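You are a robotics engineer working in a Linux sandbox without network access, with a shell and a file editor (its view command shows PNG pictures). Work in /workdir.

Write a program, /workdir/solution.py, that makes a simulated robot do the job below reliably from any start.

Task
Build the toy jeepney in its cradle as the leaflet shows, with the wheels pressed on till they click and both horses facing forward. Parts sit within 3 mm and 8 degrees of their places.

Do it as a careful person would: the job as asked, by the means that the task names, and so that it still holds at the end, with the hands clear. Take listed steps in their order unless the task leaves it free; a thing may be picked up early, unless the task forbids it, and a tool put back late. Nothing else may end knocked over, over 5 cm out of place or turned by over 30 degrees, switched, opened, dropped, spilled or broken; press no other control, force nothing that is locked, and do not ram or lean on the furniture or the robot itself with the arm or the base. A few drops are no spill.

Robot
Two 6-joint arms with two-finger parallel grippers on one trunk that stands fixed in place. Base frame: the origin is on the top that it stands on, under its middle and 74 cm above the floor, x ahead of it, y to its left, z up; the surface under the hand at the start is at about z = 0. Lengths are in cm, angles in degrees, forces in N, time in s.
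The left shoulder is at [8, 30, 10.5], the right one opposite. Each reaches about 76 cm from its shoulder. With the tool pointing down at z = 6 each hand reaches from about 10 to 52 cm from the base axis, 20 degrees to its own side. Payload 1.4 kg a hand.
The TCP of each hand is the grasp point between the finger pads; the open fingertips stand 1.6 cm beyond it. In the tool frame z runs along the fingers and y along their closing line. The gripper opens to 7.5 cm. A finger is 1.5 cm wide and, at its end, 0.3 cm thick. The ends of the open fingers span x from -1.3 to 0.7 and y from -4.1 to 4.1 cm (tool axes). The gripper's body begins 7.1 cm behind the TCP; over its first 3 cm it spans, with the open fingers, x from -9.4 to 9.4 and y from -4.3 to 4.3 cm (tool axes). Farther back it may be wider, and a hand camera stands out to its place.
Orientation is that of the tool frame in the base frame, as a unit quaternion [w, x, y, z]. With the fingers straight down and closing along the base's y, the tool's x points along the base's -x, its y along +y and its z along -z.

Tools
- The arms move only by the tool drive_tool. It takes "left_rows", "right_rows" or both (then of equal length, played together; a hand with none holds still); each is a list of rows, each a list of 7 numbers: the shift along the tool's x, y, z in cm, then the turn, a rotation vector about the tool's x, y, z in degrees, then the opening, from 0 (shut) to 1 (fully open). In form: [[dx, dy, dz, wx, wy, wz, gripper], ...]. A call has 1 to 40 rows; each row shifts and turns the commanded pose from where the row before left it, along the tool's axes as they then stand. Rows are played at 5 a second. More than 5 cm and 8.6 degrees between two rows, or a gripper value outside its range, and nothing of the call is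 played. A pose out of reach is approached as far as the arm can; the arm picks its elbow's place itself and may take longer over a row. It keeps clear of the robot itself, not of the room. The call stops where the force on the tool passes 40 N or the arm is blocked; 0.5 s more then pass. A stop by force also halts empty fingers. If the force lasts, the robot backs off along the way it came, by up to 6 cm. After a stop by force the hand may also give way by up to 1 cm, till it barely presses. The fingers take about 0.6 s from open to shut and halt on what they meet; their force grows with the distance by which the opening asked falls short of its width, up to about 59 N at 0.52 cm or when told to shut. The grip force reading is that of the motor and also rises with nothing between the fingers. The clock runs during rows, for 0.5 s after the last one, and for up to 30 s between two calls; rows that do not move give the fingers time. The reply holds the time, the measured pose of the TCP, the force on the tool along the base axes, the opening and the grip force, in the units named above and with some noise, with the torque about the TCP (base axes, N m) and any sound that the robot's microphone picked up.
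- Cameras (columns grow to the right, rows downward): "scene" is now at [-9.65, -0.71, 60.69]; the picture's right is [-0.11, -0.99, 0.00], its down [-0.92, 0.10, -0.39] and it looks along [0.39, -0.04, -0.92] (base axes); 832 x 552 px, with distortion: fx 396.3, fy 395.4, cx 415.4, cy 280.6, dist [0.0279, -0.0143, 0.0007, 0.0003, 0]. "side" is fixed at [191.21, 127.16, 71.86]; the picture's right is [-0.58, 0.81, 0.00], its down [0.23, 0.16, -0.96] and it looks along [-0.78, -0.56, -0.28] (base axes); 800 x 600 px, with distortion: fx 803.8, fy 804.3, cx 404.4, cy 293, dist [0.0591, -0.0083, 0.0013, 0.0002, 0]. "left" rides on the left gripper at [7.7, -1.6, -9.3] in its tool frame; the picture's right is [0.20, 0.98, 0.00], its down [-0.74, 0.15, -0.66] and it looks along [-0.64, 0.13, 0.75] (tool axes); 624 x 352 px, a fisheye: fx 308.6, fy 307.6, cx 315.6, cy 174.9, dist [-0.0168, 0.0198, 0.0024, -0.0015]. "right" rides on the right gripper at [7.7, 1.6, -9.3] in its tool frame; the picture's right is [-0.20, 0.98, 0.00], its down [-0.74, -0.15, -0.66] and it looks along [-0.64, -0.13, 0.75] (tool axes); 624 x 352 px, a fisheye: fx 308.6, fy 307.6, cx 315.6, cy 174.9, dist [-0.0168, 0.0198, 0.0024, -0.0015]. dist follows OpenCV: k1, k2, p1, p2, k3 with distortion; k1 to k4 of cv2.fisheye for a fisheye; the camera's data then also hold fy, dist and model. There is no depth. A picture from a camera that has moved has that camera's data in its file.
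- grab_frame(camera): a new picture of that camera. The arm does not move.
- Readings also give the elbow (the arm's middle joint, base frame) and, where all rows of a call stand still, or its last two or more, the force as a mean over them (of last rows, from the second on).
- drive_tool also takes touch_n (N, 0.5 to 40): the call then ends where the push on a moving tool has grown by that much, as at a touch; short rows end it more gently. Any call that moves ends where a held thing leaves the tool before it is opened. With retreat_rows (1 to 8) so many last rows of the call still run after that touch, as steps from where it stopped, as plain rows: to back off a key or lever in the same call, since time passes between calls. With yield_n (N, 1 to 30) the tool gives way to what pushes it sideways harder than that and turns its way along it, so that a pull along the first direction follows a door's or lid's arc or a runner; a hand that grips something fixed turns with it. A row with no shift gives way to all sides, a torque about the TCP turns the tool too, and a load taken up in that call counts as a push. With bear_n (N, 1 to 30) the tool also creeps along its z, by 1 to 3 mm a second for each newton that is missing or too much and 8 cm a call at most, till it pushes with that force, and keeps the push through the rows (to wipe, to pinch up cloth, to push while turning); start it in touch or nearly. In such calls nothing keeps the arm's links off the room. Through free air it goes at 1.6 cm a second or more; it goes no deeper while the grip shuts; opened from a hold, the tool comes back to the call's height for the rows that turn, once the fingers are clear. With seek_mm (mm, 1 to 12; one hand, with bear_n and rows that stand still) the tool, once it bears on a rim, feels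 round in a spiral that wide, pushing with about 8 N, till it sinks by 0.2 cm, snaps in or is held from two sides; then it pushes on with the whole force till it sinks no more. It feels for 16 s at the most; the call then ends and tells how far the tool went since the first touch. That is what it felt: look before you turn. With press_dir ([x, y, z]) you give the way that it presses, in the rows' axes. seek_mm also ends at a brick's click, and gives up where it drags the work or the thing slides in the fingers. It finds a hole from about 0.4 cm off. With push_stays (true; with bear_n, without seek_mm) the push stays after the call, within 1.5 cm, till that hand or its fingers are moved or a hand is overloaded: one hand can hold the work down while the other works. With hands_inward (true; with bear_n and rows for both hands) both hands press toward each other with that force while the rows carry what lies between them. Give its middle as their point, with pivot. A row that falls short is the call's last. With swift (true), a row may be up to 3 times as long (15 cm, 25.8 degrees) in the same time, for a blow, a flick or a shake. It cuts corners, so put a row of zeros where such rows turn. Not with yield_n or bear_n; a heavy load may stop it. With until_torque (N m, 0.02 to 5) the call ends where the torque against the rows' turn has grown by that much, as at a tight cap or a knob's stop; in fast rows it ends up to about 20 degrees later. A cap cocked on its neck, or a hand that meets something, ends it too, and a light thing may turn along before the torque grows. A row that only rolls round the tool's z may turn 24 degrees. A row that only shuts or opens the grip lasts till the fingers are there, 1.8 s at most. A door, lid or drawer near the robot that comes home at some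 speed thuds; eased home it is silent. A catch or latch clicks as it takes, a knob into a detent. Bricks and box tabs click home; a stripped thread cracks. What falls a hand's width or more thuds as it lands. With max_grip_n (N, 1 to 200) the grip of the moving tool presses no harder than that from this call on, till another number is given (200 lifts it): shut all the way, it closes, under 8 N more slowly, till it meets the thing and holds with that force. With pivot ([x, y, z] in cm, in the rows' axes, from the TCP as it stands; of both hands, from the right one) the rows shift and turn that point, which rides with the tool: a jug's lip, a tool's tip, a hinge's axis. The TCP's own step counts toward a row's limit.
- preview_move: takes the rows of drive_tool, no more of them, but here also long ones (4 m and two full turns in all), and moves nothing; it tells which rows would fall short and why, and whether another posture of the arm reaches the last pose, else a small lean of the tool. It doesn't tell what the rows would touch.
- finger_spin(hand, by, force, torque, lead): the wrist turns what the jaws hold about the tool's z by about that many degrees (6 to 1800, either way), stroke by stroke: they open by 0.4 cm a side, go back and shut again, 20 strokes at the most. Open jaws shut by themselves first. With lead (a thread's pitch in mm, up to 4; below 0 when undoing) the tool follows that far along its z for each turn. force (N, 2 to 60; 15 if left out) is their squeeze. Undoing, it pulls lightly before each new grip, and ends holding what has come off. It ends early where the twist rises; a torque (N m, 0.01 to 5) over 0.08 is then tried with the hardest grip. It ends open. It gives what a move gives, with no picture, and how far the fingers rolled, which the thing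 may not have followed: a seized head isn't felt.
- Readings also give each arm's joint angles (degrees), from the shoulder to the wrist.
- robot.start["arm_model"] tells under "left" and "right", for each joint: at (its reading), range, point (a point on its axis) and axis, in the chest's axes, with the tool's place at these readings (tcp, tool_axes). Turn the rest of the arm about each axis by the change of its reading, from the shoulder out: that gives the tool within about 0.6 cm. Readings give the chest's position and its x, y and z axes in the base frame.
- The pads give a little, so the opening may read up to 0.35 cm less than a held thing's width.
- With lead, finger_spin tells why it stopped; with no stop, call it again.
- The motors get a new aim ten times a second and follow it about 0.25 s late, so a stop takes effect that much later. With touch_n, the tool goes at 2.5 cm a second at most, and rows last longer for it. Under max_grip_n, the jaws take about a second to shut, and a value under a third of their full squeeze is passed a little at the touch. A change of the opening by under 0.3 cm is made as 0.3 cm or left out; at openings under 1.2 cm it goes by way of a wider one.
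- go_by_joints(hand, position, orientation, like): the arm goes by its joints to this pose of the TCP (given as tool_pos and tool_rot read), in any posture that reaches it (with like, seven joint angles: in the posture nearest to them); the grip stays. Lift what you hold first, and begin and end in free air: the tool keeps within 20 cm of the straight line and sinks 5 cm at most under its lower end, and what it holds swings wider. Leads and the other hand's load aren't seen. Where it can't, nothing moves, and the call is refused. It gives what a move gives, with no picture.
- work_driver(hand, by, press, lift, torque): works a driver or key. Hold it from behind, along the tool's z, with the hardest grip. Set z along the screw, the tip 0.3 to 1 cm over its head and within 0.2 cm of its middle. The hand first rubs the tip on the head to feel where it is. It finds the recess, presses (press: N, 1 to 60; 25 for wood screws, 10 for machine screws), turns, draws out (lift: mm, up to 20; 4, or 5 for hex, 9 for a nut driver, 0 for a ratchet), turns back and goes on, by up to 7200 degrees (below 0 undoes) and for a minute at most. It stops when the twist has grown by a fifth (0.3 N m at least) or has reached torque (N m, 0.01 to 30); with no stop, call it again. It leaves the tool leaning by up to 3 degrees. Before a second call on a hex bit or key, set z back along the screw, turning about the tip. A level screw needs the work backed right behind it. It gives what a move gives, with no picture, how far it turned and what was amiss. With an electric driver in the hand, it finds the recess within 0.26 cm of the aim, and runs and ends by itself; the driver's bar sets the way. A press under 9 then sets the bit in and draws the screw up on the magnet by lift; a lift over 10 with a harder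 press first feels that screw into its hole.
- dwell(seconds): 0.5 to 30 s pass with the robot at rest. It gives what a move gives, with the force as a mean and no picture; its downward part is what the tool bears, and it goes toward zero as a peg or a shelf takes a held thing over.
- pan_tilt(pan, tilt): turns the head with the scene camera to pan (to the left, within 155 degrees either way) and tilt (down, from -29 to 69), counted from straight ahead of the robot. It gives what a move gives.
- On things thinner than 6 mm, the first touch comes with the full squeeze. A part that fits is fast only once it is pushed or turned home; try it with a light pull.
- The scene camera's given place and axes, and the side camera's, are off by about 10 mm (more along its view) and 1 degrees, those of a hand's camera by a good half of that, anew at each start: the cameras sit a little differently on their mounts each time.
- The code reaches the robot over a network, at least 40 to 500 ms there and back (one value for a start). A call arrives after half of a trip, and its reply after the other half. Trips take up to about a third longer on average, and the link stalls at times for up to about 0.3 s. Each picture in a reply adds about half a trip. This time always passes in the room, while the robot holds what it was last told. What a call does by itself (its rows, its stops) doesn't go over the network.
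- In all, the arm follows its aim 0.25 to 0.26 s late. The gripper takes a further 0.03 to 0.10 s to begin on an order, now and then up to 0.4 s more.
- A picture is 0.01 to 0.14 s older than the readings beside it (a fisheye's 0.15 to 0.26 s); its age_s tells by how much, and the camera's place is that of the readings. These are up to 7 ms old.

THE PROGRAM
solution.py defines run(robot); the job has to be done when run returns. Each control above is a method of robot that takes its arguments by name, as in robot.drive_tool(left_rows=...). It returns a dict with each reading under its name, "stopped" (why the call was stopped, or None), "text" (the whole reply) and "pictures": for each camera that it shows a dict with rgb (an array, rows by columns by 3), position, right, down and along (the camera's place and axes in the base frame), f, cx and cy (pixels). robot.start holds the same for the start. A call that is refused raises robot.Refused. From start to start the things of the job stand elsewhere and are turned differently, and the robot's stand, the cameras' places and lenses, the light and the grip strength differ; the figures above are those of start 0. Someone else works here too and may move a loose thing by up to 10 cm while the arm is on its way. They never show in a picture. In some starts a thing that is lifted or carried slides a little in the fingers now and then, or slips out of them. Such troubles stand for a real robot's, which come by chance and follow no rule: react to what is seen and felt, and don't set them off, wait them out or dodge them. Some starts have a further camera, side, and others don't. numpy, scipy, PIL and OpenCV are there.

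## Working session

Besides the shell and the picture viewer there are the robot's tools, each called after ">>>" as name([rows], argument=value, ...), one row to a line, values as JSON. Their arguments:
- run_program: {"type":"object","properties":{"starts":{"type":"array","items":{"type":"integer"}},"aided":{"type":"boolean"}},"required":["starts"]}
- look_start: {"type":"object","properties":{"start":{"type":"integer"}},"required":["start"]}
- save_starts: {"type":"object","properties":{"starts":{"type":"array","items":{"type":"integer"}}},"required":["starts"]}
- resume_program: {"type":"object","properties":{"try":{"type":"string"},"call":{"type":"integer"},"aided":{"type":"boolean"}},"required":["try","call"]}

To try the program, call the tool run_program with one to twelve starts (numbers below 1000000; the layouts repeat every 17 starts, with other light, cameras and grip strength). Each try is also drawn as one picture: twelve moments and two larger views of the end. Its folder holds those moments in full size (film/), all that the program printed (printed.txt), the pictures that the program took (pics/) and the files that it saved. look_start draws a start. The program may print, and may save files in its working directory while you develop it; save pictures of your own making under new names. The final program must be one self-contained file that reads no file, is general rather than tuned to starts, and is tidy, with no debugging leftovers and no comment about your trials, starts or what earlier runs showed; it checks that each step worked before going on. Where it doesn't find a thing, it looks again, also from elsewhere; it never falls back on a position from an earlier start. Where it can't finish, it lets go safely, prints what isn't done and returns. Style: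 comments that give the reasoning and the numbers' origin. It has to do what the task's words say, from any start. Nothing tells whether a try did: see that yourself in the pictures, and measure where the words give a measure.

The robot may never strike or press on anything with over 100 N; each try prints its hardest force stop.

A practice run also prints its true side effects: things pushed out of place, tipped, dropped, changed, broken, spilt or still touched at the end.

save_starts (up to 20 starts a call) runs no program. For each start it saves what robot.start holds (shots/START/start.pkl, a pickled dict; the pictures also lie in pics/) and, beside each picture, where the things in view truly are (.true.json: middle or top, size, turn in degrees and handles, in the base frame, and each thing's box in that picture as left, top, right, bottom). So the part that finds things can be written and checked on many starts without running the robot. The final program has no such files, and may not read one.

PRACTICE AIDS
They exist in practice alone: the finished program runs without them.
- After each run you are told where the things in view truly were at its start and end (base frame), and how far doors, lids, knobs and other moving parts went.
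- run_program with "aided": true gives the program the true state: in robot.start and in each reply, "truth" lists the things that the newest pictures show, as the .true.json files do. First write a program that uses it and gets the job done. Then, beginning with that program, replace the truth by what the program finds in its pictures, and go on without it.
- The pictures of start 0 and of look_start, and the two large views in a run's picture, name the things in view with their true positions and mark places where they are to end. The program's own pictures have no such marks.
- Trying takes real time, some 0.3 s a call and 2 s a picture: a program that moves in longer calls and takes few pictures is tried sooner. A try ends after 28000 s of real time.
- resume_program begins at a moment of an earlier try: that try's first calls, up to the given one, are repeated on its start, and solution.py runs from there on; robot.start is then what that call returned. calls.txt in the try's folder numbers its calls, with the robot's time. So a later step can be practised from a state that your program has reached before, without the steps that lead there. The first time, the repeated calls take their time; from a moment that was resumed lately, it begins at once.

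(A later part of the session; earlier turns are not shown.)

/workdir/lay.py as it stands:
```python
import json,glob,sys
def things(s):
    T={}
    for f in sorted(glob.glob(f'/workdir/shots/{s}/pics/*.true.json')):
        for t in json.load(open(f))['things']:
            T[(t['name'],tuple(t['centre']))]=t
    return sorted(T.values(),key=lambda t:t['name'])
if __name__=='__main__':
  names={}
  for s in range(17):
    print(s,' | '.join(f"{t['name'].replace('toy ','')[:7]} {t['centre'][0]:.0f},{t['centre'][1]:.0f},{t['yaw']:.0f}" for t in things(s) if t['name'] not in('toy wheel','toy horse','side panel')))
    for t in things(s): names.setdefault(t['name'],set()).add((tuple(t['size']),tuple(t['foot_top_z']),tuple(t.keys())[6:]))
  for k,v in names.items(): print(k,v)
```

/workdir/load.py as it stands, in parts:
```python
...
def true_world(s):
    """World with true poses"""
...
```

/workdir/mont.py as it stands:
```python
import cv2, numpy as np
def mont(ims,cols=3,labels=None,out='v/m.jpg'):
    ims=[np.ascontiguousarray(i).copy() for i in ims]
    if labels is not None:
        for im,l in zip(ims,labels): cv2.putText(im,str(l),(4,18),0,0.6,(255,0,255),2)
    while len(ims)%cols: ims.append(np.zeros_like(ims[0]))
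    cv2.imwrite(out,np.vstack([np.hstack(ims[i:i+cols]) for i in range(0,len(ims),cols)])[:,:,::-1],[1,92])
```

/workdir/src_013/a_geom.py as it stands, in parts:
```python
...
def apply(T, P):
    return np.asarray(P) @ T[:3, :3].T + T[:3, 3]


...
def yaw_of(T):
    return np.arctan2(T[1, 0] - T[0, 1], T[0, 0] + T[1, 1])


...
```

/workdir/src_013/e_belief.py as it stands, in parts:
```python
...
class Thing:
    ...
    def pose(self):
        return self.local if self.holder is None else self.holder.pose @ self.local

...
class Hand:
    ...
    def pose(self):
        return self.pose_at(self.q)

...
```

View /workdir/runs/013_start34/film.png

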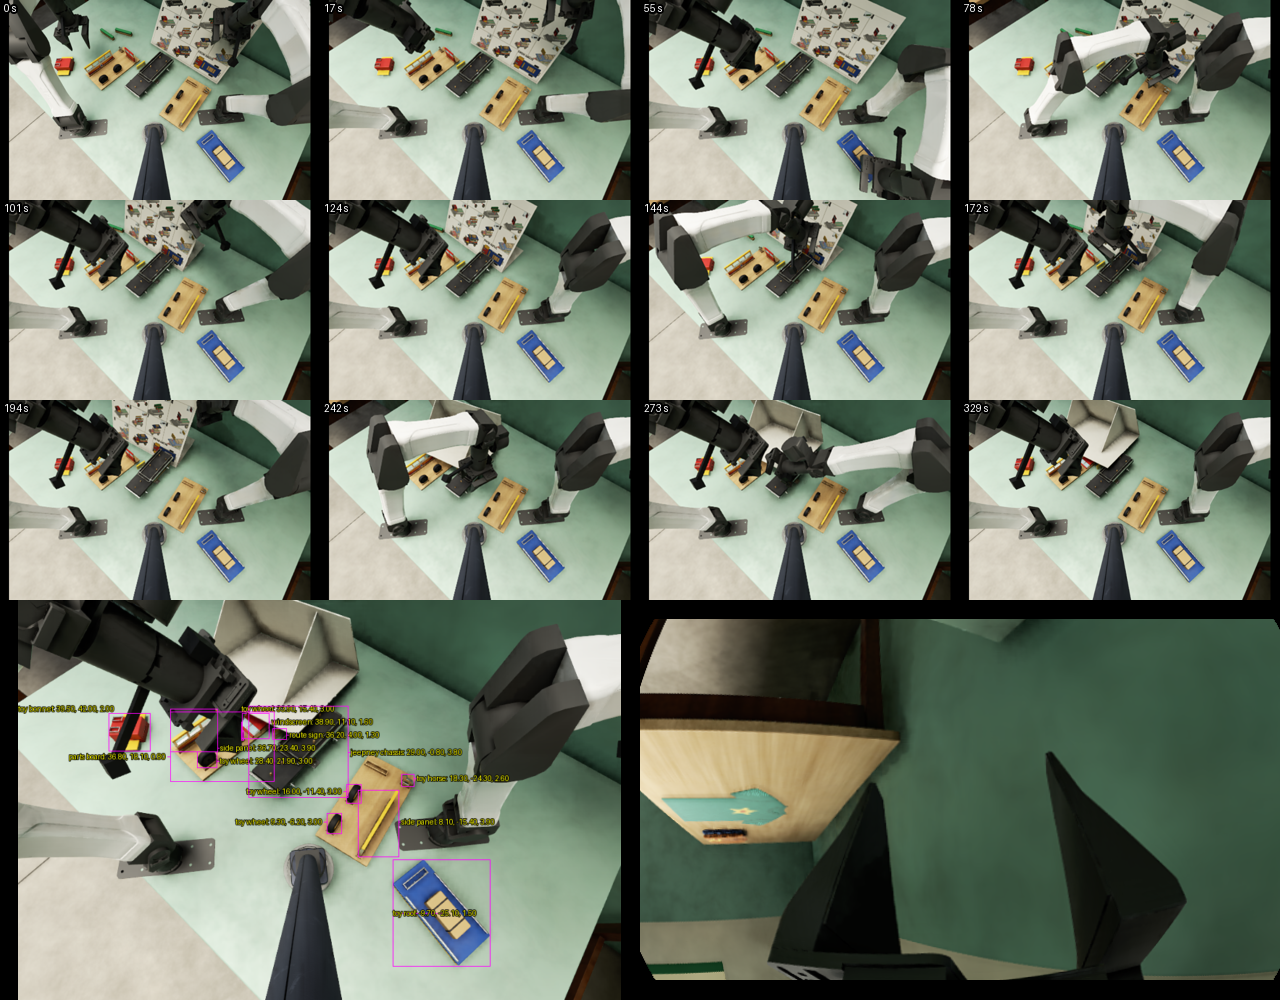

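```bash
cd /workdir; cat src/k_scout.py src/f_world.py
```

```text
# ----------------------------------------------------------------------------------------------
# Looking for things.
# ----------------------------------------------------------------------------------------------
FOLDED = np.array([-20, 88, 79, 0]) * DEG       # shoulder to swing, with the hand high and near its foot
IN_SLOT = spread((0.08, 0.08, 0.02), (1, 1, 2))


class Scout:
    """The arms, all the things, and the ways of finding out where these are."""

    def __init__(self, robot):
        self.world = World(robot.start)
        self.arms = {hand: Arm(robot, self.world, hand) for hand in self.world.hands.values()}
        self.left, self.right = self.arms.values()
        self.chassis = self.world.add("chassis")
        self.boards = {side: self.world.add(name + " board") for side, name in ((1, "left"), (-1, "right"))}
        self.leaflet = self.world.add("leaflet")
        self.missing = {self.leaflet}       # not worth another search until they are needed
        self.loose = [self.world.add(kind) for kind in ("roof", "bonnet", "bench", "bench", "sign")]
        self.roof, self.bonnet, *self.benches, self.sign = self.loose
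        # Only the left board carries a windscreen.
        self.stock = {side: [] for side in SIDES}
        for side, board in self.boards.items():
            for kind, T, _ in board_slots(side)[:5 if side > 0 else 4]:
                self.stock[side].append(self.world.add(kind))
                self.stock[side][-1].put(board, T, IN_SLOT)

    def survey(self):
        """The left camera sweeps the table from high up, and all things are sought in its pictures.
        The fingers show in them too, open and nearly shut, which tells how the camera sits."""
        world, shots = self.world, []
        for arm in (self.right, self.left):
            with contextlib.suppress(Setback):
                arm.travel(np.r_[arm.q[0], FOLDED, arm.q[5]])
        for slew in (78, 56, 34, 12, -10, -32, -54, -72):
            with contextlib.suppress(Setback):
                self.left.travel(np.array([slew, -18, 84, 80, 10, 95]) * DEG, OPEN if slew > 20 else 1.2)
            shots.append(self.left.shoot())
        for k in (2, 3, 1, 4):
            world.track(shots[k], self.left.hand)
        things = (self.chassis, *self.boards.values(), self.leaflet, *self.loose)
        sure = {thing: self.find_in(shots, thing) > 0.5 for thing in things}
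        sure[self.sign] &= any(world.read_sign(shot, self.sign) for shot in shots if self.sign.known)
        for arm in self.arms.values():
            arm.to_present()
            arm.hand.parking = self.parking(arm)
        for thing in things:
            if not sure[thing] and thing not in self.missing:
                with contextlib.suppress(Setback):
                    self.search(thing, () if thing.known else shots)

    def parking(self, arm):
        """A folded posture, to which the arm can swing freely, that points away from all the work."""
        q = np.array([np.r_[slew, FOLDED, 0] for slew in np.arange(-135, 136, 15) * DEG])
        work = np.array([thing.pose[:3, 3] for thing in self.world.things if thing.known] +
                        [other.links.foot for other in self.arms if other is not arm.hand])
        away = cKDTree(work).query(arm.hand.links.forward(q)[0][:, :3, 3] * (1, 1, 0))[0]
        clear, now = Space(self.world, arm.hand, OPEN).clearance(q), np.abs(q[:, 0] - arm.q[0]).argmin()
        tightest = np.array([clear[min(k, now):max(k, now) + 1].min() for k in range(len(q))])
        return q[np.argmax(np.minimum(away, 35) + 10 * tightest - np.abs(q[:, 0]))]

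    def use(self, hand):
        """Gives the arm of that hand, with the other one out of its way."""
        for other in self.arms.values():
            if other.hand is not hand and np.abs(other.q - other.hand.parking).max() > 0.1:
                other.travel(other.hand.parking)
        return self.arms[hand]

    def find_in(self, shots, thing, near=None):
        """Seeks a thing afresh in these pictures, anywhere or near a place. Gives the score."""
        side = next((side for side, board in self.boards.items() if board is thing), 0)

        def where(place):
            if self.chassis.known:      # the boards flank it, and the leaflet stands behind it
                x, y, _ = apply(inv(self.chassis.pose), [*place, 0])
                if side * y < 0 or (thing is self.leaflet and np.hypot(x - 30, y) > 25):
                    return False
            return near is None or np.linalg.norm(place - near[:2]) < 16
        # A board is sought together with its wheels and panel, which tell its ends apart.
        carried = [solid for part in self.world.things if part.holder is thing and part.kind in ("wheel", "panel")
                   for solid in moved(part.shape.solids, part.local)]
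        rests = [resting(thing.kind, turn) for turn in [(0, 0, 0), *TUMBLED.get(thing.kind, ())]]
        score = self.world.find(thing, shots, rests, Shape(thing.shape.solids + carried), where)
        if score and thing in self.loose and self.may_lean(thing):
            thing.loosen(spread((0.3, 0.3, 0.5), (8, 8, 2)))
        if score:
            self.world.track_in(shots, thing)
        for arm in self.arms.values():
            arm.to_present()
        return score

    def may_lean(self, thing):
        """A thing that seems to touch another may lie on it."""
        skin = apply(thing.pose, thing.shape.skin)
        return gaps(skin, np.zeros(len(skin)), self.world.bodies([thing])).min() < 0.5

    def vantage(self, place, without=(), eyes=(), facing=None):
        """An arm and a posture with a clear view of the place, from elsewhere than these `eyes`,
        and if possible of a face with the normal `facing`."""
        options, bodies = [], self.world.bodies(without)
        aim = np.array([0, -np.sin(12 * DEG), np.cos(12 * DEG)])      # the fingers fill the lower half
        for hand, arm in self.arms.items():
            slew = np.arctan2(*(place - hand.links.foot)[1::-1])
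            q = np.array([(slew, 0, np.pi / 2, (90 - lean) * DEG, 0, roll * DEG)
                          for lean in (-25, -5, 15, 35, 55) for roll in (-100, -60, -25, 0, 25, 60, 100)])
            cameras = np.tile(hand.links.forward(q)[0] @ hand.camera.local, (4, 1, 1))
            distance, sight = np.repeat([20, 25, 32, 42], len(q)), cameras[:, :3, :3] @ aim
            cameras[:, :3, 3] = place - distance[:, None] * sight
            q, room = hand.postures(cameras @ inv(hand.camera.local))
            clear = Space(self.world, hand, OPEN, other_parked=True).clearance(q)
            hidden = cast([(shape, shift(-place) @ T) for shape, T in bodies], -sight)[0] < distance
            cost = distance / 8 + 5 * (1 + sight[:, 2]) + 0.4 * np.abs(q - arm.q).sum(1) + 20 * hidden
            cost += sum(6 * ramp(sight @ unit(place - eye), 0.8, 1) for eye in eyes) + 2 * (arm is self.right)
            cost += 0 if facing is None else 10 * ramp(np.abs(sight @ facing), 0.65, 0.3)
            options += [(cost[k], len(options) + k, arm, q[k]) for k in np.flatnonzero((room > 0.05) & (clear > 2.5))]
        if not options:
            raise Setback("no view of the place")
        return min(options, key=lambda option: option[0])[2:]

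    def view(self, place, without=(), eyes=(), facing=None):
        arm, q = self.vantage(place, without, eyes, facing)
        self.use(arm.hand).travel(q, None if arm.load else OPEN)
        return arm.shoot()

    def study(self, shot, *things):
        """Follows the things and what holds them; tells for each whether it is where it should be.
        The fingers and the jeepney so far serve as landmarks. The loose things close by are
        checked too: someone may have moved them."""
        world, found = self.world, {}
        if shot.width > 0.3:        # shut fingers hide each other's edges
            world.track(shot, shot.hand)
        for thing in (*things, self.chassis):
            found.update({link: world.follow(shot, link) for link in thing.chain if link.known and link not in found})
        for thing in world.things:
            if thing.known and thing not in found:
                distance = np.linalg.norm(thing.pose[:3, 3] - shot.hand.camera.pose[:3, 3])
                if thing.chain[0] is self.chassis and thing.kind != "horse" and distance < 28:
                    world.track(shot, thing)
                elif thing.holder is None and thing is not self.leaflet and distance < 35:
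                    thing.lost = world.follow(shot, thing) is False and distance < 28
        trace("look", self, shot, things, found)
        return found

    def look(self, arm, *things):
        return self.study(arm.shoot(), *things)

    def shown(self, shot, places):
        """Which of the places a picture shows, from near enough to find a small part there."""
        shot.hand.stand_at(shot.q, shot.width)
        seen, scene = apply(inv(shot.hand.camera.pose), places), self.world.scene(shot.hand)
        self.arms[shot.hand].to_present()
        distance = np.linalg.norm(seen, axis=1)
        return shot.view.shows(shot.view.project(seen), 25) & (distance < 55) & (cast(scene, unit(seen))[0] > distance - 2)

    def keep_above(self, thing):
        """A lost thing may be anywhere within 10 cm. The arms rise above all that, and stay there."""
        top = 7.5 if thing in self.boards.values() else 4.5
        fence = [(Shape([rod((0, 0), thing.shape.radius + 10, 2, 0, top, ANY)]), shift(thing.pose[:3, 3] * (1, 1, 0)))]
        for hand, arm in self.arms.items():
            space = Space(self.world, hand, OPEN)
            q = np.array([arm.q, *space.exits(arm.q)])
            centres, radii = arm_balls(hand, q, OPEN)
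            free = np.array([gaps(balls, radii, fence).min() > 1 for balls in centres])
            if not free[0] and (free & (space.clearance(q) > 1)).any():
                arm.travel(q[np.argmax(free & (space.clearance(q) > 1))])
        self.world.fenced_off = fence

    def search(self, thing, shots=()):
        """Seeks a thing that is lost, or not sure; `shots` have been searched for it in vain."""
        thing.lost = True
        try:
            if thing.placed:
                self.keep_above(thing)
            if not any(self.spotted(shot, thing) for shot in self.sweep(thing, shots)):
                self.missing.add(thing)
        finally:
            self.world.fenced_off = []

    def sweep(self, thing, shots):
        """Pictures of where the thing was, from two sides, then of what none has shown, nearest first."""
        grid = np.array([(x, y, 1.5) for x in range(-25, 71, 6) for y in range(-45, 96, 6)])
        places = grid[self.world.on_table(grid, -12)]
        start = apply(thing.pose, thing.shape.centre) if thing.placed else places.mean(0)
        places = places[np.argsort(np.linalg.norm(places - start, axis=1))]
        unseen, eyes = np.ones(len(places), bool), []
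        for shot in shots:
            unseen &= ~self.shown(shot, places)
        for k in range(16):
            place = start if k < 2 and thing.placed else places[unseen.argmax()]
            unseen &= np.linalg.norm(places - place, axis=1) > 1
            try:
                shot = self.view(place, eyes=eyes[-1:])
            except Setback:
                continue
            eyes.append(shot.hand.camera.pose[:3, 3])
            unseen &= ~self.shown(shot, places)
            unseen |= not unseen.any()
            yield shot

    def spotted(self, shot, thing):
        """Whether the picture shows a lost thing: in its slot after all, or else somewhere else."""
        self.study(shot, *thing.chain[-2:-1])
        if thing.holder is not None:
            thing.lost = False
            if thing.known and self.world.follow(shot, thing):
                return True
        return bool(self.find_in([shot], thing)) and self.confirm(thing, shot)

    def confirm(self, thing, shot):
        """A find counts if it was seen well and whole, or else if a look from elsewhere bears it out.
        A sign has to be read: other yellow things look like it, and it may be upside down."""
        middle, eyes, is_sign = apply(thing.pose, thing.shape.centre), [shot.hand.camera.pose[:3, 3]], thing is self.sign
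        corners = apply(inv(shot.hand.camera.pose) @ thing.pose, thing.shape.skin)
        whole = shot.view.shows(shot.view.project(corners), 10).all() and np.linalg.norm(middle - eyes[0]) < 30
        well_seen = whole and self.world.match(shot, thing).score > 0.62
        if well_seen and not self.may_lean(thing) and (not is_sign or self.world.read_sign(shot, thing)):
            return True
        second = self.view(middle, [thing], eyes, thing.pose[:3, 0] if is_sign else None)
        as_expected = self.study(second, thing)[thing] and self.world.match(second, thing).score > 0.7
        if as_expected or self.find_in([second], thing, middle):
            well_seen &= bool(self.world.track(shot, thing))
            if is_sign and not any(self.world.read_sign(picture, thing) for picture in (second, shot)):
                thing.lost = not (well_seen and thing.pose[2, 2] > 0.8)
        for arm in self.arms.values():
            arm.to_present()
        return thing.known


# ----------------------------------------------------------------------------------------------
# The world: which things there are, finding them in pictures, and following them.
# ----------------------------------------------------------------------------------------------
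Shot = collections.namedtuple("Shot", "hand q width view")

KEY_COLOUR = {"leaflet": PAPER, "chassis": BLACK, "left board": WOOD, "right board": WOOD, "roof": BLUE,
              "bonnet": RED, "bench": GREEN, "sign": CREAM, "wheel": BLACK, "panel": YELLOW, "windscreen": RED,
              "horse": CHROME}
LOOK_ALIKE_TURNED = ("bench", "sign", "panel", "windscreen")     # by half a turn about z
STAY_LEVEL = ("chassis", "left board", "right board")
ON_TABLE = spread((2, 2, 0.03), (0.2, 0.2, 12))
MODEL_ERROR = np.diag(spread(0.015, 0.1) ** 2)      # what no number of pictures averages out
SIZE_ERROR = 0.04       # cm; blur swells or shrinks an outline, which passes for a change of distance
NUDGED = [spread((0.25, 0.25, 0.1), (1, 1, 2)), spread((1, 1, 0.3), (3, 3, 10))]
SLID = [spread((0.3, 0.02, 0.3), (0.5, 6, 0.5)), spread((0.8, 0.05, 0.8), (2, 20, 2))]
GOOD_SCORE = 0.35
# Small plain boxes fit on scraps of other things, so they have to fit better to count as found.
SCORE_TO_FIND = collections.defaultdict(lambda: 0.42, sign=0.62, bench=0.5)


def quaternion_pose(reading, name):
    return pose(Rotation.from_quat(np.roll(reading[name + "_tool_rot"], -1)).as_matrix(), reading[name + "_tool_pos"])


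class World:
    def __init__(self, start):
        self.belief, self.things, self.hands, self.fenced_off = Belief(), [], {}, []
        for name in ("left", "right"):
            hand = self.hands[name] = Hand(self.belief, start["arm_model"][name])
            picture = start["pictures"][name]
            axes = Rotation.from_matrix(np.c_[picture["right"], picture["down"], picture["along"]]).as_matrix()
            hand.name, hand.lens = name, Lens(picture)
            hand.camera = Thing(self.belief, "camera")
            hand.camera.put(hand, inv(quaternion_pose(start, name)) @ pose(axes, picture["position"]), spread(0.5, 0.6))
        self.fixtures = [(POLE, np.eye(4))] + [(FOOT, shift(hand.links.foot)) for hand in self.hands.values()]

    def add(self, kind):
        self.things.append(Thing(self.belief, kind))
        return self.things[-1]

    def bodies(self, without=()):
        return self.fixtures + [(t.shape, t.pose) for t in self.things if t.known and t not in without]

    def obstacles(self, without=()):
        """A thing that is lost may well be about where it was, so that place is shunned too."""
        things = [t for t in self.things if t.placed and not any(link in without for link in t.chain)]
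        return self.fixtures + self.fenced_off + [(t.shape, t.pose) for t in things]

    def on_table(self, places, margin):
        """The table surely spans the outline round all that stands on it."""
        corners = np.vstack([apply(T, shape.skin) for shape, T in self.bodies()])
        outline = cv2.convexHull(corners[corners[:, 2] < 1.5, :2].astype(np.float32))
        return np.array([cv2.pointPolygonTest(outline, (float(x), float(y)), True) > margin for x, y, _ in places])

    def scene(self, hand, without=()):
        """All that the hand's camera may see, in its frame."""
        to_camera, mount = inv(hand.camera.pose), inv(hand.camera.local)
        own = [(SLIDES, mount)] + [(hand.shape, mount)] * (hand not in without)
        return own + [(shape, to_camera @ T) for shape, T in self.bodies(without)]

    def match(self, shot, thing, more_doubt=0):
        shot.hand.stand_at(shot.q, shot.width)
        T, rows = self.belief.between(shot.hand.camera, thing)
        cov = self.belief.doubt(rows) + MODEL_ERROR + more_doubt
        sight = (thing.shape.centre - inv(T)[:3, 3]) * SIZE_ERROR / thing.shape.radius
        cov[:3, :3] += np.outer(sight, sight)
        scene = [(thing.shape, T)] + self.scene(shot.hand, [thing])
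        match = Match(shot.view, scene, cov)
        match.rows, match.cov, match.scene = rows, cov, scene
        return match

    def track(self, shot, thing, match=None):
        """Corrects the belief by this picture. True if the thing is where it should be, False if
        it is not, None if the picture can't tell."""
        match = match or self.match(shot, thing)
        found = bool(match.score > GOOD_SCORE and match.surprise < 6)
        trace("track", self, shot, thing, match, found)
        if found:
            self.belief.learn(match.rows, match.cov, match.step, match.info)
            return True
        # A board that has been moved still covers most of its old place; its long edges decide.
        if thing in self.hands.values() or not match.length:
            return None
        gone = match.length > 250 if thing.kind.endswith("board") else presence(shot.view, match.scene) < 0.5
        return False if gone else None

    def follow(self, shot, thing):
        """Tracks a thing that may have been nudged, or may have slid in the fingers."""
        match = self.match(shot, thing)
        if match.length and (match.score < 0.55 or match.surprise > 4):
            sigmas = SLID if isinstance(thing.holder, Hand) else NUDGED
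            if thing.kind in STAY_LEVEL:
                sigmas = [sigma * (1, 1, 0, 0, 0, 1) for sigma in sigmas]
            score, k = max((self.match(shot, thing, thing.noise(sigma)).score, k) for k, sigma in enumerate(sigmas))
            if score > max(0.45, match.score + (0.12 if match.surprise < 4 else -0.02)):
                thing.loosen(sigmas[k])
                match = None
        return self.track(shot, thing, match)

    def track_in(self, shots, thing):
        """Tracks a thing through several pictures, the clearest first; counts those that show it."""
        def clearness(shot):
            shot.hand.stand_at(shot.q, shot.width)
            scene = [(thing.shape, inv(shot.hand.camera.pose) @ thing.pose)] + self.scene(shot.hand, [thing])
            return Edges(shot.view, scene, 3, most=60).length
        return sum(bool(self.track(shot, thing)) for shot in sorted(shots, key=clearness, reverse=True)[:4])

    def read_sign(self, shot, sign):
        """Whether the sign's word can be read; if it stands on its head, the belief is set right."""
        shot.hand.stand_at(shot.q, shot.width)
        upright, inverted = lettering(shot.view, inv(shot.hand.camera.pose) @ sign.pose)
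        legible = max(upright, inverted) > 0.62 and abs(upright - inverted) > 0.1
        trace("read", upright, inverted)
        if legible and inverted > upright:
            sign.turn(pose(rot([np.pi, 0, 0]), 2 * sign.shape.centre))
        return legible

    def blobs(self, shot, thing):
        """Patches of the thing's colour that nothing known accounts for: (merit, place on the table)."""
        hand, view, stride = shot.hand, shot.view, 2
        hand.stand_at(shot.q, shot.width)
        camera, classes = hand.camera.pose, view.classes[0][::stride, ::stride]
        colour = KEY_COLOUR[thing.kind]
        mask = classes[..., TABLE] < 100 if colour == CHROME else classes[..., colour] > 150
        if colour in (YELLOW, CREAM):
            mask &= classes[..., colour] > classes[..., WOOD]
        pixels = np.c_[columns, rows] * stride
        rays = view.rays(pixels)
        down = -(rays @ camera[2, :3])
        distance = (camera[2, 3] - thing.shape.centre[2]) / np.maximum(down, 1e-3)
        places = apply(camera, rays * distance[:, None])
        keep = np.flatnonzero(view.shows(pixels) & (np.linalg.norm(places[:, :2] - (25, 20), axis=1) < 85))
        expected = cast(self.scene(hand, [thing]), rays[keep])[2]
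        taken = keep[(expected != TABLE) & ((expected != WOOD) | (colour in (WOOD, CHROME)))]
        known = np.zeros(mask.shape, np.uint8)      # with a rim, since known things are a little off
        known[rows[taken], columns[taken]] = 1
        keep = keep[cv2.dilate(known, np.ones((3, 3)))[rows[keep], columns[keep]] == 0]
        mask = np.zeros(mask.shape, np.uint8)
        mask[rows[keep], columns[keep]] = 1
        labels = cv2.connectedComponents(cv2.dilate(mask, np.ones((3, 3))))[1][rows[keep], columns[keep]]
        sides = np.sort(thing.shape.hi.max(0) - thing.shape.lo.min(0))
        for label in np.flatnonzero(np.bincount(labels) > 5):
            i = keep[labels == label]
            share = (distance[i] ** 2).sum() * (stride / view.focal[0]) ** 2 / (sides[1] * sides[2])
            if 0.08 < share < 2.5:
                yield np.sqrt(len(i)) * min(share, 0.8, 0.8 / share), np.median(places[i, :2], axis=0)

    def fit_at(self, shot, thing, shape, place, rests):
        """The best match for a thing that lies near `place` in one of these ways, turned anyhow."""
        shot.hand.stand_at(shot.q, shot.width)
        others, rng, tries = self.scene(shot.hand, [thing]), np.random.default_rng(0), []
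        (camera, by_camera), loose = shot.hand.camera.locate(), max(0.8, shape.radius / 5)
        for rest in rests:
            half_turn = thing.kind in LOOK_ALIKE_TURNED and rest[2, 2] > 0.9
            for yaw in np.arange(0, 180 if half_turn else 360, 30) * DEG:
                T = flat(*place, yaw) @ rest
                own = adjoint(pose(T[:3, :3].T))
                cov = own @ np.diag(spread((loose, loose, 0.1), (1, 1, 12)) ** 2) @ own.T
                cov += self.belief.doubt(adjoint(inv(T) @ camera) @ by_camera)
                step, merit, _ = rough_step(shot.view, [(shape, inv(camera) @ T)] + others, cov, rng)
                tries.append((merit, inv(camera) @ T @ twist(step), cov, rest))
        matches = []
        for _, T, cov, rest in sorted(tries, key=lambda t: -t[0])[:4]:
            match = Match(shot.view, [(shape, T)] + others, cov / 3)
            T = camera @ match.pose @ inv(rest)
            eye, middle = camera[:3, 3], camera[:3] @ match.pose @ [*shape.centre, 1]
            middle = eye + (middle - eye) * (eye[2] - apply(rest, shape.centre)[2]) / (eye[2] - middle[2])
            match.shot, match.lying = shot, flat(*middle[:2], yaw_of(T)) @ rest
            matches.append(match)
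        return max(matches, key=lambda match: match.evidence)

    def find(self, thing, shots, rests, shape=None, where=None):
        """Searches the pictures for a thing that lies on the table, at places that `where` allows.
        Gives the score of the find, or 0."""
        thing.lost = True
        blobs = [(merit, k, place) for k, shot in enumerate(shots) for merit, place in self.blobs(shot, thing)
                 if where is None or where(place)]
        matches = []
        for _, k, place in sorted(blobs, key=lambda blob: -blob[0])[:8]:
            matches.append(self.fit_at(shots[k], thing, shape or thing.shape, place, rests))
            trace("fit", self, shots[k], thing, matches[-1], place)
            if sum(match.score > 0.5 for match in matches) > 1:
                break
        matches = [match for match in matches if match.score > SCORE_TO_FIND[thing.kind] and match.evidence > 1]
        best = max(matches, key=lambda match: match.evidence, default=None)
        if best is None:
            return 0
        thing.put(None, best.lying, ON_TABLE)
        best.shot.hand.stand_at(best.shot.q, best.shot.width)
        T, rows = self.belief.between(best.shot.hand.camera, thing)
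        cov, info = self.belief.doubt(rows) + MODEL_ERROR, best.info / 4
        step = np.linalg.solve(np.linalg.inv(cov) + info, info @ untwist(inv(T) @ best.pose))
        self.belief.learn(rows, cov, step, info)
        return best.score
```

```bash
cd /workdir; grep -n -i -B1 -A8 "leaflet" src/b_kit.py | head -60; cat src/g_plan.py; cat load.py
```

```text
101-    "sign": [box(-0.33, 0.33, -2.56, 2.56, 0, 2.59, CREAM)],
102:    "leaflet": [prism([(-9.65, 0), (9.65, 0), (5.6, 26.5), (5.3, 26.5)], 1, -21, 21, PAPER)],
103-}.items()}
104-
105-
106-# The ways (rotation vectors, degrees) in which a part can lie, besides standing upright.
107-TUMBLED = {"wheel": [(90, 0, 0), (-90, 0, 0)], "sign": [(0, 90, 0)], "windscreen": [(0, 90, 0)], "panel": [(90, 0, 0)],
108-           "horse": [(90, 0, 0), (-90, 0, 0)], "bench": [(90, 0, 0), (180, 0, 0)]}
109-
110-


# ----------------------------------------------------------------------------------------------
# Room to move. The arm is a set of balls, and paths are sought among postures that keep clear.
# ----------------------------------------------------------------------------------------------
FAR = 4.0                           # clearances beyond this are of no interest
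FOLDS = np.array([(0, 85, 78), (-20, 90, 80), (-37, 104, 82)]) * DEG     # shoulder, elbow, pitch; the hand is high
RANDOM = np.random.default_rng(0)
# The leaflet stands at the table's back edge; the wall rises there.
WALL_BEHIND = Shape([box(11, 60, -150, 150, 0, 100, ANY)])


def finger_section(z):
    """The back edge (x) and the inner and outer faces (y) of the hull round a finger."""
    return [np.interp(-z, (-1.6, 6.0), ends) for ends in ((-0.8, -9.8), (0, 0.2), (0.29, 2.4))]


@functools.lru_cache(maxsize=64)
def hand_balls(width, camera_side):
    """Rows of (x, y, z, radius) in the tool frame. The farther from the tips, the more to spare."""
    balls = []
    for z in (1.45, 1.05, 0.6, 0.1, -0.5, -1.2, -2.0, -3.0, -4.1, -5.4):
        back, inner, outer = finger_section(z)
        r = (outer - inner) / 2
        balls += [(x, s * (width / 2 + inner + r), z, r + 0.04 * (1.45 - z)) for s in SIDES
                  for x in np.linspace(back + 1.8 * r, 0.54 - r, 3 if z > -2.5 else 4)]
    slides = max(4.3, width / 2 + 2.6) - 1.2
    balls += [(x, y, -7.2, 1.7) for x in (-8.6, -5.9, -3.2, -0.5) for y in np.linspace(-slides, slides, 4)]
    balls += [(x, y, -8.6, 1.8) for x in (-8.1, -0.5) for y in (-3.1, 0, 3.1)]
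    balls += [(-4.4, 0, z, 3.6) for z in (-11, -14, -17, -20)]
    balls += [(x, camera_side * (x + 1.5) / 5.8, -12.1 + 0.23 * x, 1.0) for x in (0.5, 2.3, 4.1, 5.9)]
    return np.array(balls + [(8.4, camera_side * 1.7, -10.2, 1.7)])


def arm_balls(hand, q, width, load=None):
    """Centres (postures x balls x 3) and radii of the whole arm; `load` is points in the tool frame."""
    T, joints, swing_axis = hand.links.forward(q + hand.bias(hand.q))
    balls = hand_balls(round(width, 1), np.sign(hand.camera.local[1, 3]))
    if load is not None:
        balls = np.vstack([balls, np.c_[load, np.zeros(len(load))]])
    centres = [balls[:, :3] @ T[:, :3, :3].transpose(0, 2, 1) + T[:, None, :3, 3],
               joints[:, 3:] + np.array([4, 7.5])[:, None] * swing_axis[:, None]]
    for link, shares in enumerate([(0.6, 0.8, 1), (0.2, 0.4, 0.6, 0.8, 1)]):
        centres.append(joints[:, link, None] + np.array(shares)[:, None] * np.diff(joints, axis=1)[:, link, None])
    return apply(twist(hand.errors[12:18]), np.concatenate(centres, 1)), np.r_[balls[:, 3], 3.8, 3.8, [5.0] * 8]


def gaps(P, radii, bodies):
    """How far balls stay from the bodies."""
    gap = np.full(len(P), FAR)
    lo, hi = P.min(0) - FAR - radii.max(), P.max(0) + FAR + radii.max()
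    for shape, T in bodies:
        centre = apply(T, shape.centre)
        if (centre + shape.radius < lo).any() or (centre - shape.radius > hi).any():
            continue
        local = apply(inv(T), P)
        outside = np.abs(local - shape.centre) - (shape.hi.max(0) - shape.centre)
        near = np.flatnonzero(np.maximum(np.maximum(outside[:, 0], outside[:, 1]), outside[:, 2]) - radii < gap)
        for part in np.array_split(near, len(near) // 4000 + 1):
            gap[part] = np.minimum(gap[part], shape.distance(local[part]) - radii[part])
    return gap


class Space:
    """Where one arm may go at this opening, with the thing that it holds, among the other things."""

    def __init__(self, world, hand, width, without=(), other_parked=False):
        held = [t for t in world.things if t.known and t.chain[0].holder is hand and t.chain[0] not in without]
        self.hand, self.width = hand, width
        self.load = np.vstack([apply(inv(hand.pose) @ t.pose, t.shape.skin) for t in held]) if held else None
        self.bodies = world.obstacles([*without, *held])
        self.bodies += [(WALL_BEHIND, t.pose) for t in world.things if t.known and t.kind == "leaflet"]
        other = next(h for h in world.hands.values() if h is not hand)
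        centres, radii = arm_balls(other, (other.parking if other_parked else other.q)[None], OPEN)
        self.other = cKDTree(centres[0, radii > 0.9])

    def clearance(self, q):
        centres, radii = arm_balls(self.hand, np.atleast_2d(q), self.width, self.load)
        gap = gaps(centres.reshape(-1, 3), np.tile(radii, len(centres)), self.bodies).reshape(len(centres), -1)
        big = radii > 0.9
        to_other = self.other.query(centres[:, big], distance_upper_bound=15)[0] - radii[big] - 5
        return np.c_[gap, to_other, centres[..., 2] - radii].min(1)

    def postures_near(self, poses):
        """Postures for the poses; a joint that would pass its limit stays short of it."""
        links = self.hand.links
        return np.clip(self.hand.postures(np.array(poses))[0], links.low + 0.04, links.high - 0.04)

    def exits(self, q):
        """Postures through which to leave q: raised, drawn back along the fingers, or folded up."""
        T = self.hand.pose_at(q)
        inward = unit((self.hand.links.foot - T[:3, 3]) * (1, 1, 0))
        poses = [shift(up * UP + back * inward) @ T for up in (2.5, 6, 11) for back in (0, up / 2)]
        poses += [T @ shift(0, 0, -back) for back in (4, 9)]
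        return [*self.postures_near(poses), *(np.r_[q[0], fold, 0, q[5]] for fold in FOLDS)]

    def side_exits(self, q):
        """More of them: raised to any side, or folded up with the hand rolled."""
        sides = [(np.cos(a), np.sin(a), 2) for a in np.arange(0, 360, 60) * DEG]
        poses = [shift(np.multiply(side, far)) @ self.hand.pose_at(q) for side in sides for far in (1.2, 3.5)]
        return [*self.postures_near(poses), *(np.r_[q[0], fold, 0, roll * DEG] for fold in FOLDS for roll in (-90, 0, 90))]

    def route(self, start, goal, margin):
        """Postures close together from start to goal, and their clearances; None if there is no way.
        Near either end, the margin shrinks to what that end has."""
        ends = np.array([start, goal])
        at_ends, places = self.clearance(ends), self.hand.links.forward(ends)[0][:, :3, 3]

        @functools.lru_cache(maxsize=None)
        def leg(i, j):
            q = np.linspace(nodes[i], nodes[j], int(cost[i, j] / 1.5) + 2)
            away = np.linalg.norm(self.hand.links.forward(q)[0][:, None, :3, 3] - places, axis=2)
            need = np.minimum(margin, (at_ends - 0.1 + 0.2 * away).min(1))
            if self.hand.links.room(q).min() < min(0, self.hand.links.room(ends).min()) - 0.01:
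                return None
            if (self.clearance(q[::4]) < need[::4]).any():
                return None
            clear = self.clearance(q)
            return (q, clear) if (clear >= need).all() else None

        nodes = ends
        for exits in (self.exits, self.side_exits, lambda q: np.repeat(self.exits(q), 3, 0) + RANDOM.normal(0, 0.3, (33, 6))):
            more = np.vstack([exits(q) for q in ends])
            more = more[(self.hand.links.room(more) > 0.02) & (self.clearance(more) > min(margin, at_ends.min() - 0.1))]
            nodes = np.vstack([nodes, more])
            leg.cache_clear()
            cost = np.linalg.norm((nodes[:, None] - nodes) * (45, 45, 35, 25, 20, 15), axis=2) + 2
            while True:
                total, before = dijkstra(cost, indices=1, return_predecessors=True)
                if np.isinf(total[0]):
                    break
                i, legs = 0, []
                while i != 1 and leg(i, before[i]):
                    legs.append(leg(i, before[i]))
                    i = before[i]
                if i == 1:
                    return [np.concatenate(part) for part in zip(*legs)]
                cost[i, before[i]] = cost[before[i], i] = np.inf
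        return None
import glob,pickle,time,os,sys
TR={'print':False,'log':[]}
def trace(what,*a):
    if 'hook' in TR: TR['hook'](what,*a)
for f in sorted(glob.glob('/workdir/src/*.py')): exec(compile(open(f).read(),f,'exec'))
np.set_printoptions(precision=2,suppress=True,linewidth=170)
from mont import mont
def draw(world,shot,scale=1,crop=None,gam=.8,scene=None):
    if scene is None:
        shot.hand.stand_at(shot.q,shot.width); scene=world.scene(shot.hand)
    im=cv2.resize((255*np.clip(shot.view.image/255.,0,1)**gam).astype(np.uint8),None,fx=scale,fy=scale,interpolation=cv2.INTER_CUBIC)
    for j in range(len(scene)):
        e=Edges(shot.view,[scene[j]]+scene[:j]+scene[j+1:],3/scale,2000)
        q=np.rint((e.pixels+.5)*scale-.5).astype(int); im[q[:,1],q[:,0]]=(255,0,255)
    if crop: x,y,w,h=[int(c*scale) for c in crop]; im=im[y:y+h,x:x+w]
    return im
NAMES={'jeepney chassis':'chassis','jeepney leaflet':'leaflet','toy roof':'roof','toy bonnet':'bonnet','toy bench':'bench','route sign':'sign','parts board':'board','toy wheel':'wheel','side panel':'panel','toy horse':'horse','windscreen':'windscreen'}
def survey(s):
    start=pickle.load(open(f'/workdir/shots/{s%17}/start.pkl','rb'))
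    _,L=pickle.load(open(sorted(glob.glob(f'/workdir/runs/00[678]_start{s}/log.pkl'))[-1],'rb'))
    tr={}
    for h,r,g in L:
        for t in g['truth']: tr[NAMES.get(t['name']),tuple(t['centre'])]=t
    W=World(start); shots=[]
    for h,r,g in L:
        H=W.hands[h]; shots.append(Shot(H,H.links.inverse(quaternion_pose(r,h))[0][0],r[h+'_width'],View(g['pictures'][h])))
    return W,shots,tr
def true_world(s):
    """World with true poses"""
    import lay
    start=pickle.load(open(f'/workdir/shots/{s}/start.pkl','rb')); tr={}
    for t in lay.things(s): tr[NAMES.get(t['name']),tuple(t['centre'])]=t
    for f in glob.glob(f'/workdir/runs/00[467]_start{s}/log.pkl'):
        L=pickle.load(open(f,'rb'))
        for x in (L[1] if isinstance(L,tuple) else L):
            for t in x[-1].get('truth',[]): tr[NAMES.get(t['name']),tuple(t['centre'])]=t
    W=World(start); z=spread(.01,.01)
    for h,H in W.hands.items(): H.stand_at(np.radians([0,-20,90,80,0,0]),7.5)
    g=lambda k:[t for (kk,_),t in tr.items() if kk==k]
    t=g('chassis')[0]; C=flat(*t['centre'][:2],t['yaw']*DEG); W.add('chassis').put(None,C,z)
    for t in g('panel'):
        side=1 if apply(inv(C),t['centre'])[1]>0 else -1
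        b=W.add('left board' if side>0 else 'right board'); b.put(None,flat(*t['centre'][:2],t['yaw']*DEG)@shift(4,-4*side,0),z)
        for k,T,_ in board_slots(side)[:5 if side>0 else 4]: W.add(k).put(b,T,z)
    for t in g('leaflet')[:1]: W.add('leaflet').put(None,flat(*t['centre'][:2],(t['yaw']+90)*DEG),z)
    if not g('leaflet'): W.add('leaflet').put(None,C@shift(28,-2,0),z)
    for k in ('bench','bonnet','roof','sign'):
        for t in g(k): W.add(k).put(None,flat(*t['centre'][:2],t['yaw']*DEG,.8*(k=='sign' and s==5)),z)
    return W
```

```bash
cd /workdir; cat src/h_arm.py; ls runs/013_start34/film; cat rec.py
```

```text
# ----------------------------------------------------------------------------------------------
# Driving an arm.
# ----------------------------------------------------------------------------------------------
STAND_OFF = 4.5     # cm along the fingers from which a grip is begun, and to which the hand leaves


class Setback(Exception):
    """A step did not work out; the caller looks again and makes a new plan."""


class Impasse(Setback):
    """There is no plan to be made."""


def between_poses(A, B, cm, degrees):
    """Poses from A (left out) to B in a straight line, in steps no greater than these."""
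    step = untwist(inv(A) @ B)
    count = int(max(np.linalg.norm(step[:3]) / cm, np.linalg.norm(step[3:]) / (degrees * DEG))) + 1
    return [A @ twist(step * (k + 1) / count) for k in range(count)]


class Arm:
    """Rows move the commanded pose, which is not read back: it is reckoned here."""
    GIVE = np.array([0.2, 0.2, 0.2, 3.0, 3.0, 3.0]) * DEG / 100     # how the joints yield, per N cm

    def __init__(self, robot, world, hand):
        self.robot, self.world, self.hand, self.name = robot, world, hand, hand.name
        self.clicks = 0
        self.read(robot.start)
        self.command, self.opening, self.held_width = self.reading, OPEN, 0

    def read(self, reply):
        self.reply, self.reading = reply, quaternion_pose(reply, self.name)
        self.q, self.width = self.hand.links.inverse(self.reading)[0][0], reply[self.name + "_width"]
        self.clicks += "heard: snap" in reply["text"]
        self.to_present()

    def to_present(self):
        self.hand.stand_at(self.q, self.width)

    @property
    def load(self):
        return next((thing for thing in self.world.things if thing.known and thing.holder is self.hand), None)

    def play(self, poses):
        """One row for each pose (of the readings), and a row at rest. Tells why it stopped, if so."""
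        path = [self.command]
        for T in [*poses, None]:
            path += between_poses(path[-1], path[-1] if T is None else T, 4.95, 8.5)
        steps = [untwist(inv(A) @ B) for A, B in zip(path, path[1:])]
        rows = [[*map(float, np.r_[step[:3], step[3:] / DEG]), float(self.opening / OPEN)] for step in steps]
        for k in range(0, len(rows), 40):
            try:
                self.read(self.robot.drive_tool(**{self.name + "_rows": rows[k:k + 40]}))
            except self.robot.Refused as refusal:
                raise Setback(f"a move was refused ({refusal})") from refusal
            stopped = self.reply["stopped"]
            self.command = self.reading if stopped else path[min(k + 40, len(rows))]
            trace("play", self, rows[k:k + 40], {})
            if self.load and self.width < self.held_width / 2:
                self.load.fall()
                raise Setback("a part slipped out of the fingers")
            if stopped:
                return stopped
        return None

    def open_to(self, width):
        self.opening = min(width, OPEN)
        self.play([self.command])

    def line_to(self, T, pace, start=None):
        """Commands that lead straight to a true pose at `pace` cm a row. They keep the present
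        lead over the reading, which makes up for the joints' sag."""
        q, room = self.hand.posture(T)
        if room < -2 * DEG:
            raise Setback("out of reach")
        goal = self.hand.links.forward(q)[0][0] @ inv(self.reading) @ self.command
        return between_poses(self.command if start is None else start, goal, pace, 4 * pace)

    def glide(self, T, pace=1.0):
        return self.play(self.line_to(T, pace))

    def stood_off(self, T):
        """The pose drawn back along the fingers, as far as the joints allow."""
        poses = [T @ shift(0, 0, -share * STAND_OFF) for share in (1, 0.75, 0.5)]
        return next((X for X in poses if self.hand.posture(X)[1] > 0.5 * DEG), poses[-1])

    def let_go(self, width):
        """Opens and draws back. A row that only opens lasts till the fingers are open."""
        self.opening = min(width, OPEN)
        self.play([self.command, *self.line_to(self.stood_off(self.hand.pose), 0.8)])

    def miss(self, T):
        """How far (cm) the fingers are from a true pose; a turn counts at 5 cm of lever."""
        step = untwist(inv(self.hand.pose) @ T)
        return np.linalg.norm(step[:3]) + 5 * np.linalg.norm(step[3:])

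    def settle(self, T, within=0.08):
        """Friction leaves the arm up to 2 mm short; a second or third go makes that up."""
        for _ in range(3):
            if self.miss(T) > within and self.glide(T):
                raise Setback("the arm was stopped")

    def leading(self, command, force, step=np.zeros(6)):
        """The command, changed so that the pads push harder by `force` (N, base axes) and the tool
        makes a small `step`. The wrist yields by some 10 degrees under 25 N: it has to lead by that."""
        links, force = self.hand.links, self.reading[:3, :3].T @ force
        by_joint = links.jacobian(self.q)
        lead = np.linalg.solve(by_joint, step) + self.GIVE * (by_joint.T @ np.r_[force, np.cross(PAD, force)])
        return links.forward(links.inverse(command)[0][0] + lead)[0][0]

    def lean(self, newtons, way, unloaded):
        """Pushes with this force along `way`, and brings the tool back to the line and the attitude
        of the reading `unloaded`. One call gets most of the way there."""
        gone = (apply(self.reading, PAD) - apply(unloaded, PAD)) @ way
        more = (newtons + way @ self.reply[self.name + "_ft_force"]) * way
        goal = self.leading(self.command, more, untwist(inv(self.reading) @ shift(gone * way) @ unloaded))
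        return self.play(between_poses(self.command, goal, 0.7, 2.5))

    def relax(self):
        """Takes the command's lead back, so that the tool no longer pushes."""
        self.play(between_poses(self.command, self.reading, 1.6, 5))

    def travel(self, goal, opening=None):
        """Goes to a posture by a free way, the slower the nearer it passes things."""
        widest = max(self.width, opening or 0)
        space = Space(self.world, self.hand, widest)
        found = space.route(self.q, goal, 1.2) or space.route(self.q, goal, 0.4)
        if found is None:
            raise Setback("no free way")
        q, clear = found
        T = self.hand.links.forward(q)[0]
        lengths = np.linalg.norm(np.diff(T[:, :3, 3], axis=0), axis=1)
        angles = Rotation.from_matrix(T[:-1, :3, :3].transpose(0, 2, 1) @ T[1:, :3, :3]).magnitude()
        pace = np.clip(0.3 + 0.2 * np.minimum(clear[:-1], clear[1:]), 0.3, 1)
        rows = np.r_[0, np.cumsum(np.maximum(lengths / 4.6, angles / (7.8 * DEG)) / pace + 1e-6)]
        marks = np.linspace(0, rows[-1], int(rows[-1]) + 2)[1:]
        self.opening = self.opening if opening is None else min(opening, OPEN)
        if self.play(self.hand.links.forward(np.stack([np.interp(marks, rows, joint) for joint in q.T], 1))[0]):
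            raise Setback("the arm was stopped")
        if np.linalg.norm(untwist(inv(self.reading) @ self.command) / spread(1.5, 3)) > 1:
            self.command = self.reading     # in free air the lead is small; so the reckoning was off

    def shoot(self):
        reply = self.robot.grab_frame(camera=self.name)
        self.clicks += "heard: snap" in reply["text"]
        return Shot(self.hand, self.q, self.width, View(reply["pictures"][self.name]))
00_0s.png
01_17s.png
02_55s.png
03_78s.png
04_101s.png
05_124s.png
06_144s.png
07_172s.png
08_194s.png
09_242s.png
10_273s.png
11_329s.png
import pickle,glob
def rec(run):
    run=glob.glob(f'/workdir/runs/*{run}')[-1]; f=open(run+'/rec.pkl','rb'); L=[]
    while True:
        try: L.append(pickle.load(f))
        except EOFError: return run,L
```

```bash
cd /workdir; export OMP_NUM_THREADS=1 OPENBLAS_NUM_THREADS=1; cat > t42.py <<'E'
from load import *
import lay,json
for s in range(17):
    W=true_world(s); ch=W.things[0]; lf=[t for t in W.things if t.kind=='leaflet'][0]
    T=inv(ch.pose)@lf.pose
    print(s,'chassis',ch.pose[:2,3],round(yaw_of(ch.pose)/DEG),'leaflet',lf.pose[:2,3],'rel',T[:2,3],round(yaw_of(T)/DEG),'right foot in leaflet frame',apply(inv(lf.pose),W.hands['right'].links.foot)[:2])
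E
python t42.py; for k in 34 35 36 54 38 39 41 42 43 47 48 50; do echo $k $(grep "fit leaflet" runs/013_start$k/log.txt | awk '{print $6,$7,$8,$9 ";"}'); done; grep -h -o '"name": "jeepney leaflet[^}]*' shots/0/pics/*scene*.true.json | head -2
```

```text
0 chassis [29.1 -0.8] -45 leaflet [ 43.5 -23.8] rel [26.45 -6.08] 1 right foot in leaflet frame [-22.67 -30.51]
1 chassis [31.1 35. ] 0 leaflet [60.1 36.3] rel [29.   1.3] -2 right foot in leaflet frame [-51.75 -68.15]
2 chassis [43.2 13.4] -45 leaflet [ 57.  -11.7] rel [27.51 -7.99] 2 right foot in leaflet frame [-24.82 -48.17]
3 chassis [46.7 16.9] -45 leaflet [61.2 -9.1] rel [28.64 -8.13] -2 right foot in leaflet frame [-22.36 -54.62]
4 chassis [43.2 20.4] -45 leaflet [59.7 -2.1] rel [27.58 -4.24] 2 right foot in leaflet frame [-20.25 -57.03]
5 chassis [43.2 20.4] -45 leaflet [61.1  1.2] rel [26.23 -0.92] 1 right foot in leaflet frame [-17.96 -60.72]
6 chassis [36.1 13.4] -45 leaflet [ 51.3 -13.5] rel [29.77 -8.27] 0 right foot in leaflet frame [-20.36 -43.7 ]
7 chassis [36.1 25. ] 0 leaflet [64.1 23. ] rel [28. -2.] 0 right foot in leaflet frame [-58.1 -53. ]
8 chassis [43.2 13.4] -45 leaflet [60.7 -8.6] rel [27.93 -3.18] -1 right foot in leaflet frame [-22.6  -54.21]
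9 chassis [43.2 20.4] -45 leaflet [63.1 -1.8] rel [29.77 -1.63] -2 right foot in leaflet frame [-18.32 -60.99]
10 chassis [31.1 35. ] 0 leaflet [59.1 33. ] rel [28. -2.] 0 right foot in leaflet frame [-53.1 -63. ]
11 chassis [39.7 16.9] -45 leaflet [59.4 -4.1] rel [28.78 -0.92] 1 right foot in leaflet frame [-20.42 -55.73]
12 chassis [26.1 35. ] 0 leaflet [53.3 30.2] rel [27.2 -4.8] 1 right foot in leaflet frame [-48.34 -59.37]
13 chassis [43.2 20.4] -45 leaflet [62.1 -0.9] rel [28.43 -1.7 ] -5 right foot in leaflet frame [-13.77 -61.68]
14 chassis [29.1 -0.8] -45 leaflet [ 49.6 -20.1] rel [28.14  0.85] -3 right foot in leaflet frame [-21.82 -39.03]
15 chassis [36.1 20.4] -45 leaflet [55.3  0.7] rel [27.51 -0.35] -5 right foot in leaflet frame [ -8.17 -57.5 ]
16 chassis [43.2 13.4] -45 leaflet [ 60.7 -10.7] rel [29.42 -4.67] 1 right foot in leaflet frame [-25.94 -51.88]
34 62 -20 41 0.00/-0.0; 40 -22 -22 0.17/-1.8; 56 -29 41 0.62/1.6;
35 59 35 -4 1.01/21.5; 59 34 -4 1.00/17.4;
36 57 -12 -44 0.99/21.1; 57 -12 -44 1.05/18.8;
54 60 -10 -49 1.00/20.9; 60 -10 -48 1.05/18.0;
38 59 -3 -44 0.99/20.2; 59 -3 -47 1.01/17.7;
39 61 1 -43 1.02/20.2; 61 1 -46 1.01/17.6;
41 62 25 -1 1.03/19.2; 62 28 0 0.40/4.0; 62 24 -0 1.01/10.2;
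42
43 63 -3 -48 1.02/21.2; 63 -2 -48 0.99/19.5;
47 62 -1 -51 0.49/6.3; 63 -1 -52 0.53/7.2; 62 -1 -50 0.49/4.3;
48 49 -21 -48 1.03/20.8; 49 -20 -48 1.03/19.9;
50 60 -11 -47 1.00/21.1; 59 -11 -44 1.03/17.4;
"name": "jeepney leaflet", "centre": [43.5, -23.8, 13.3], "size": [42.0, 19.3, 26.5], "yaw": -134.0, "tilt": 0, "foot_top_z": [0.0, 26.5], "box": [381, -3, 727, 220]
```

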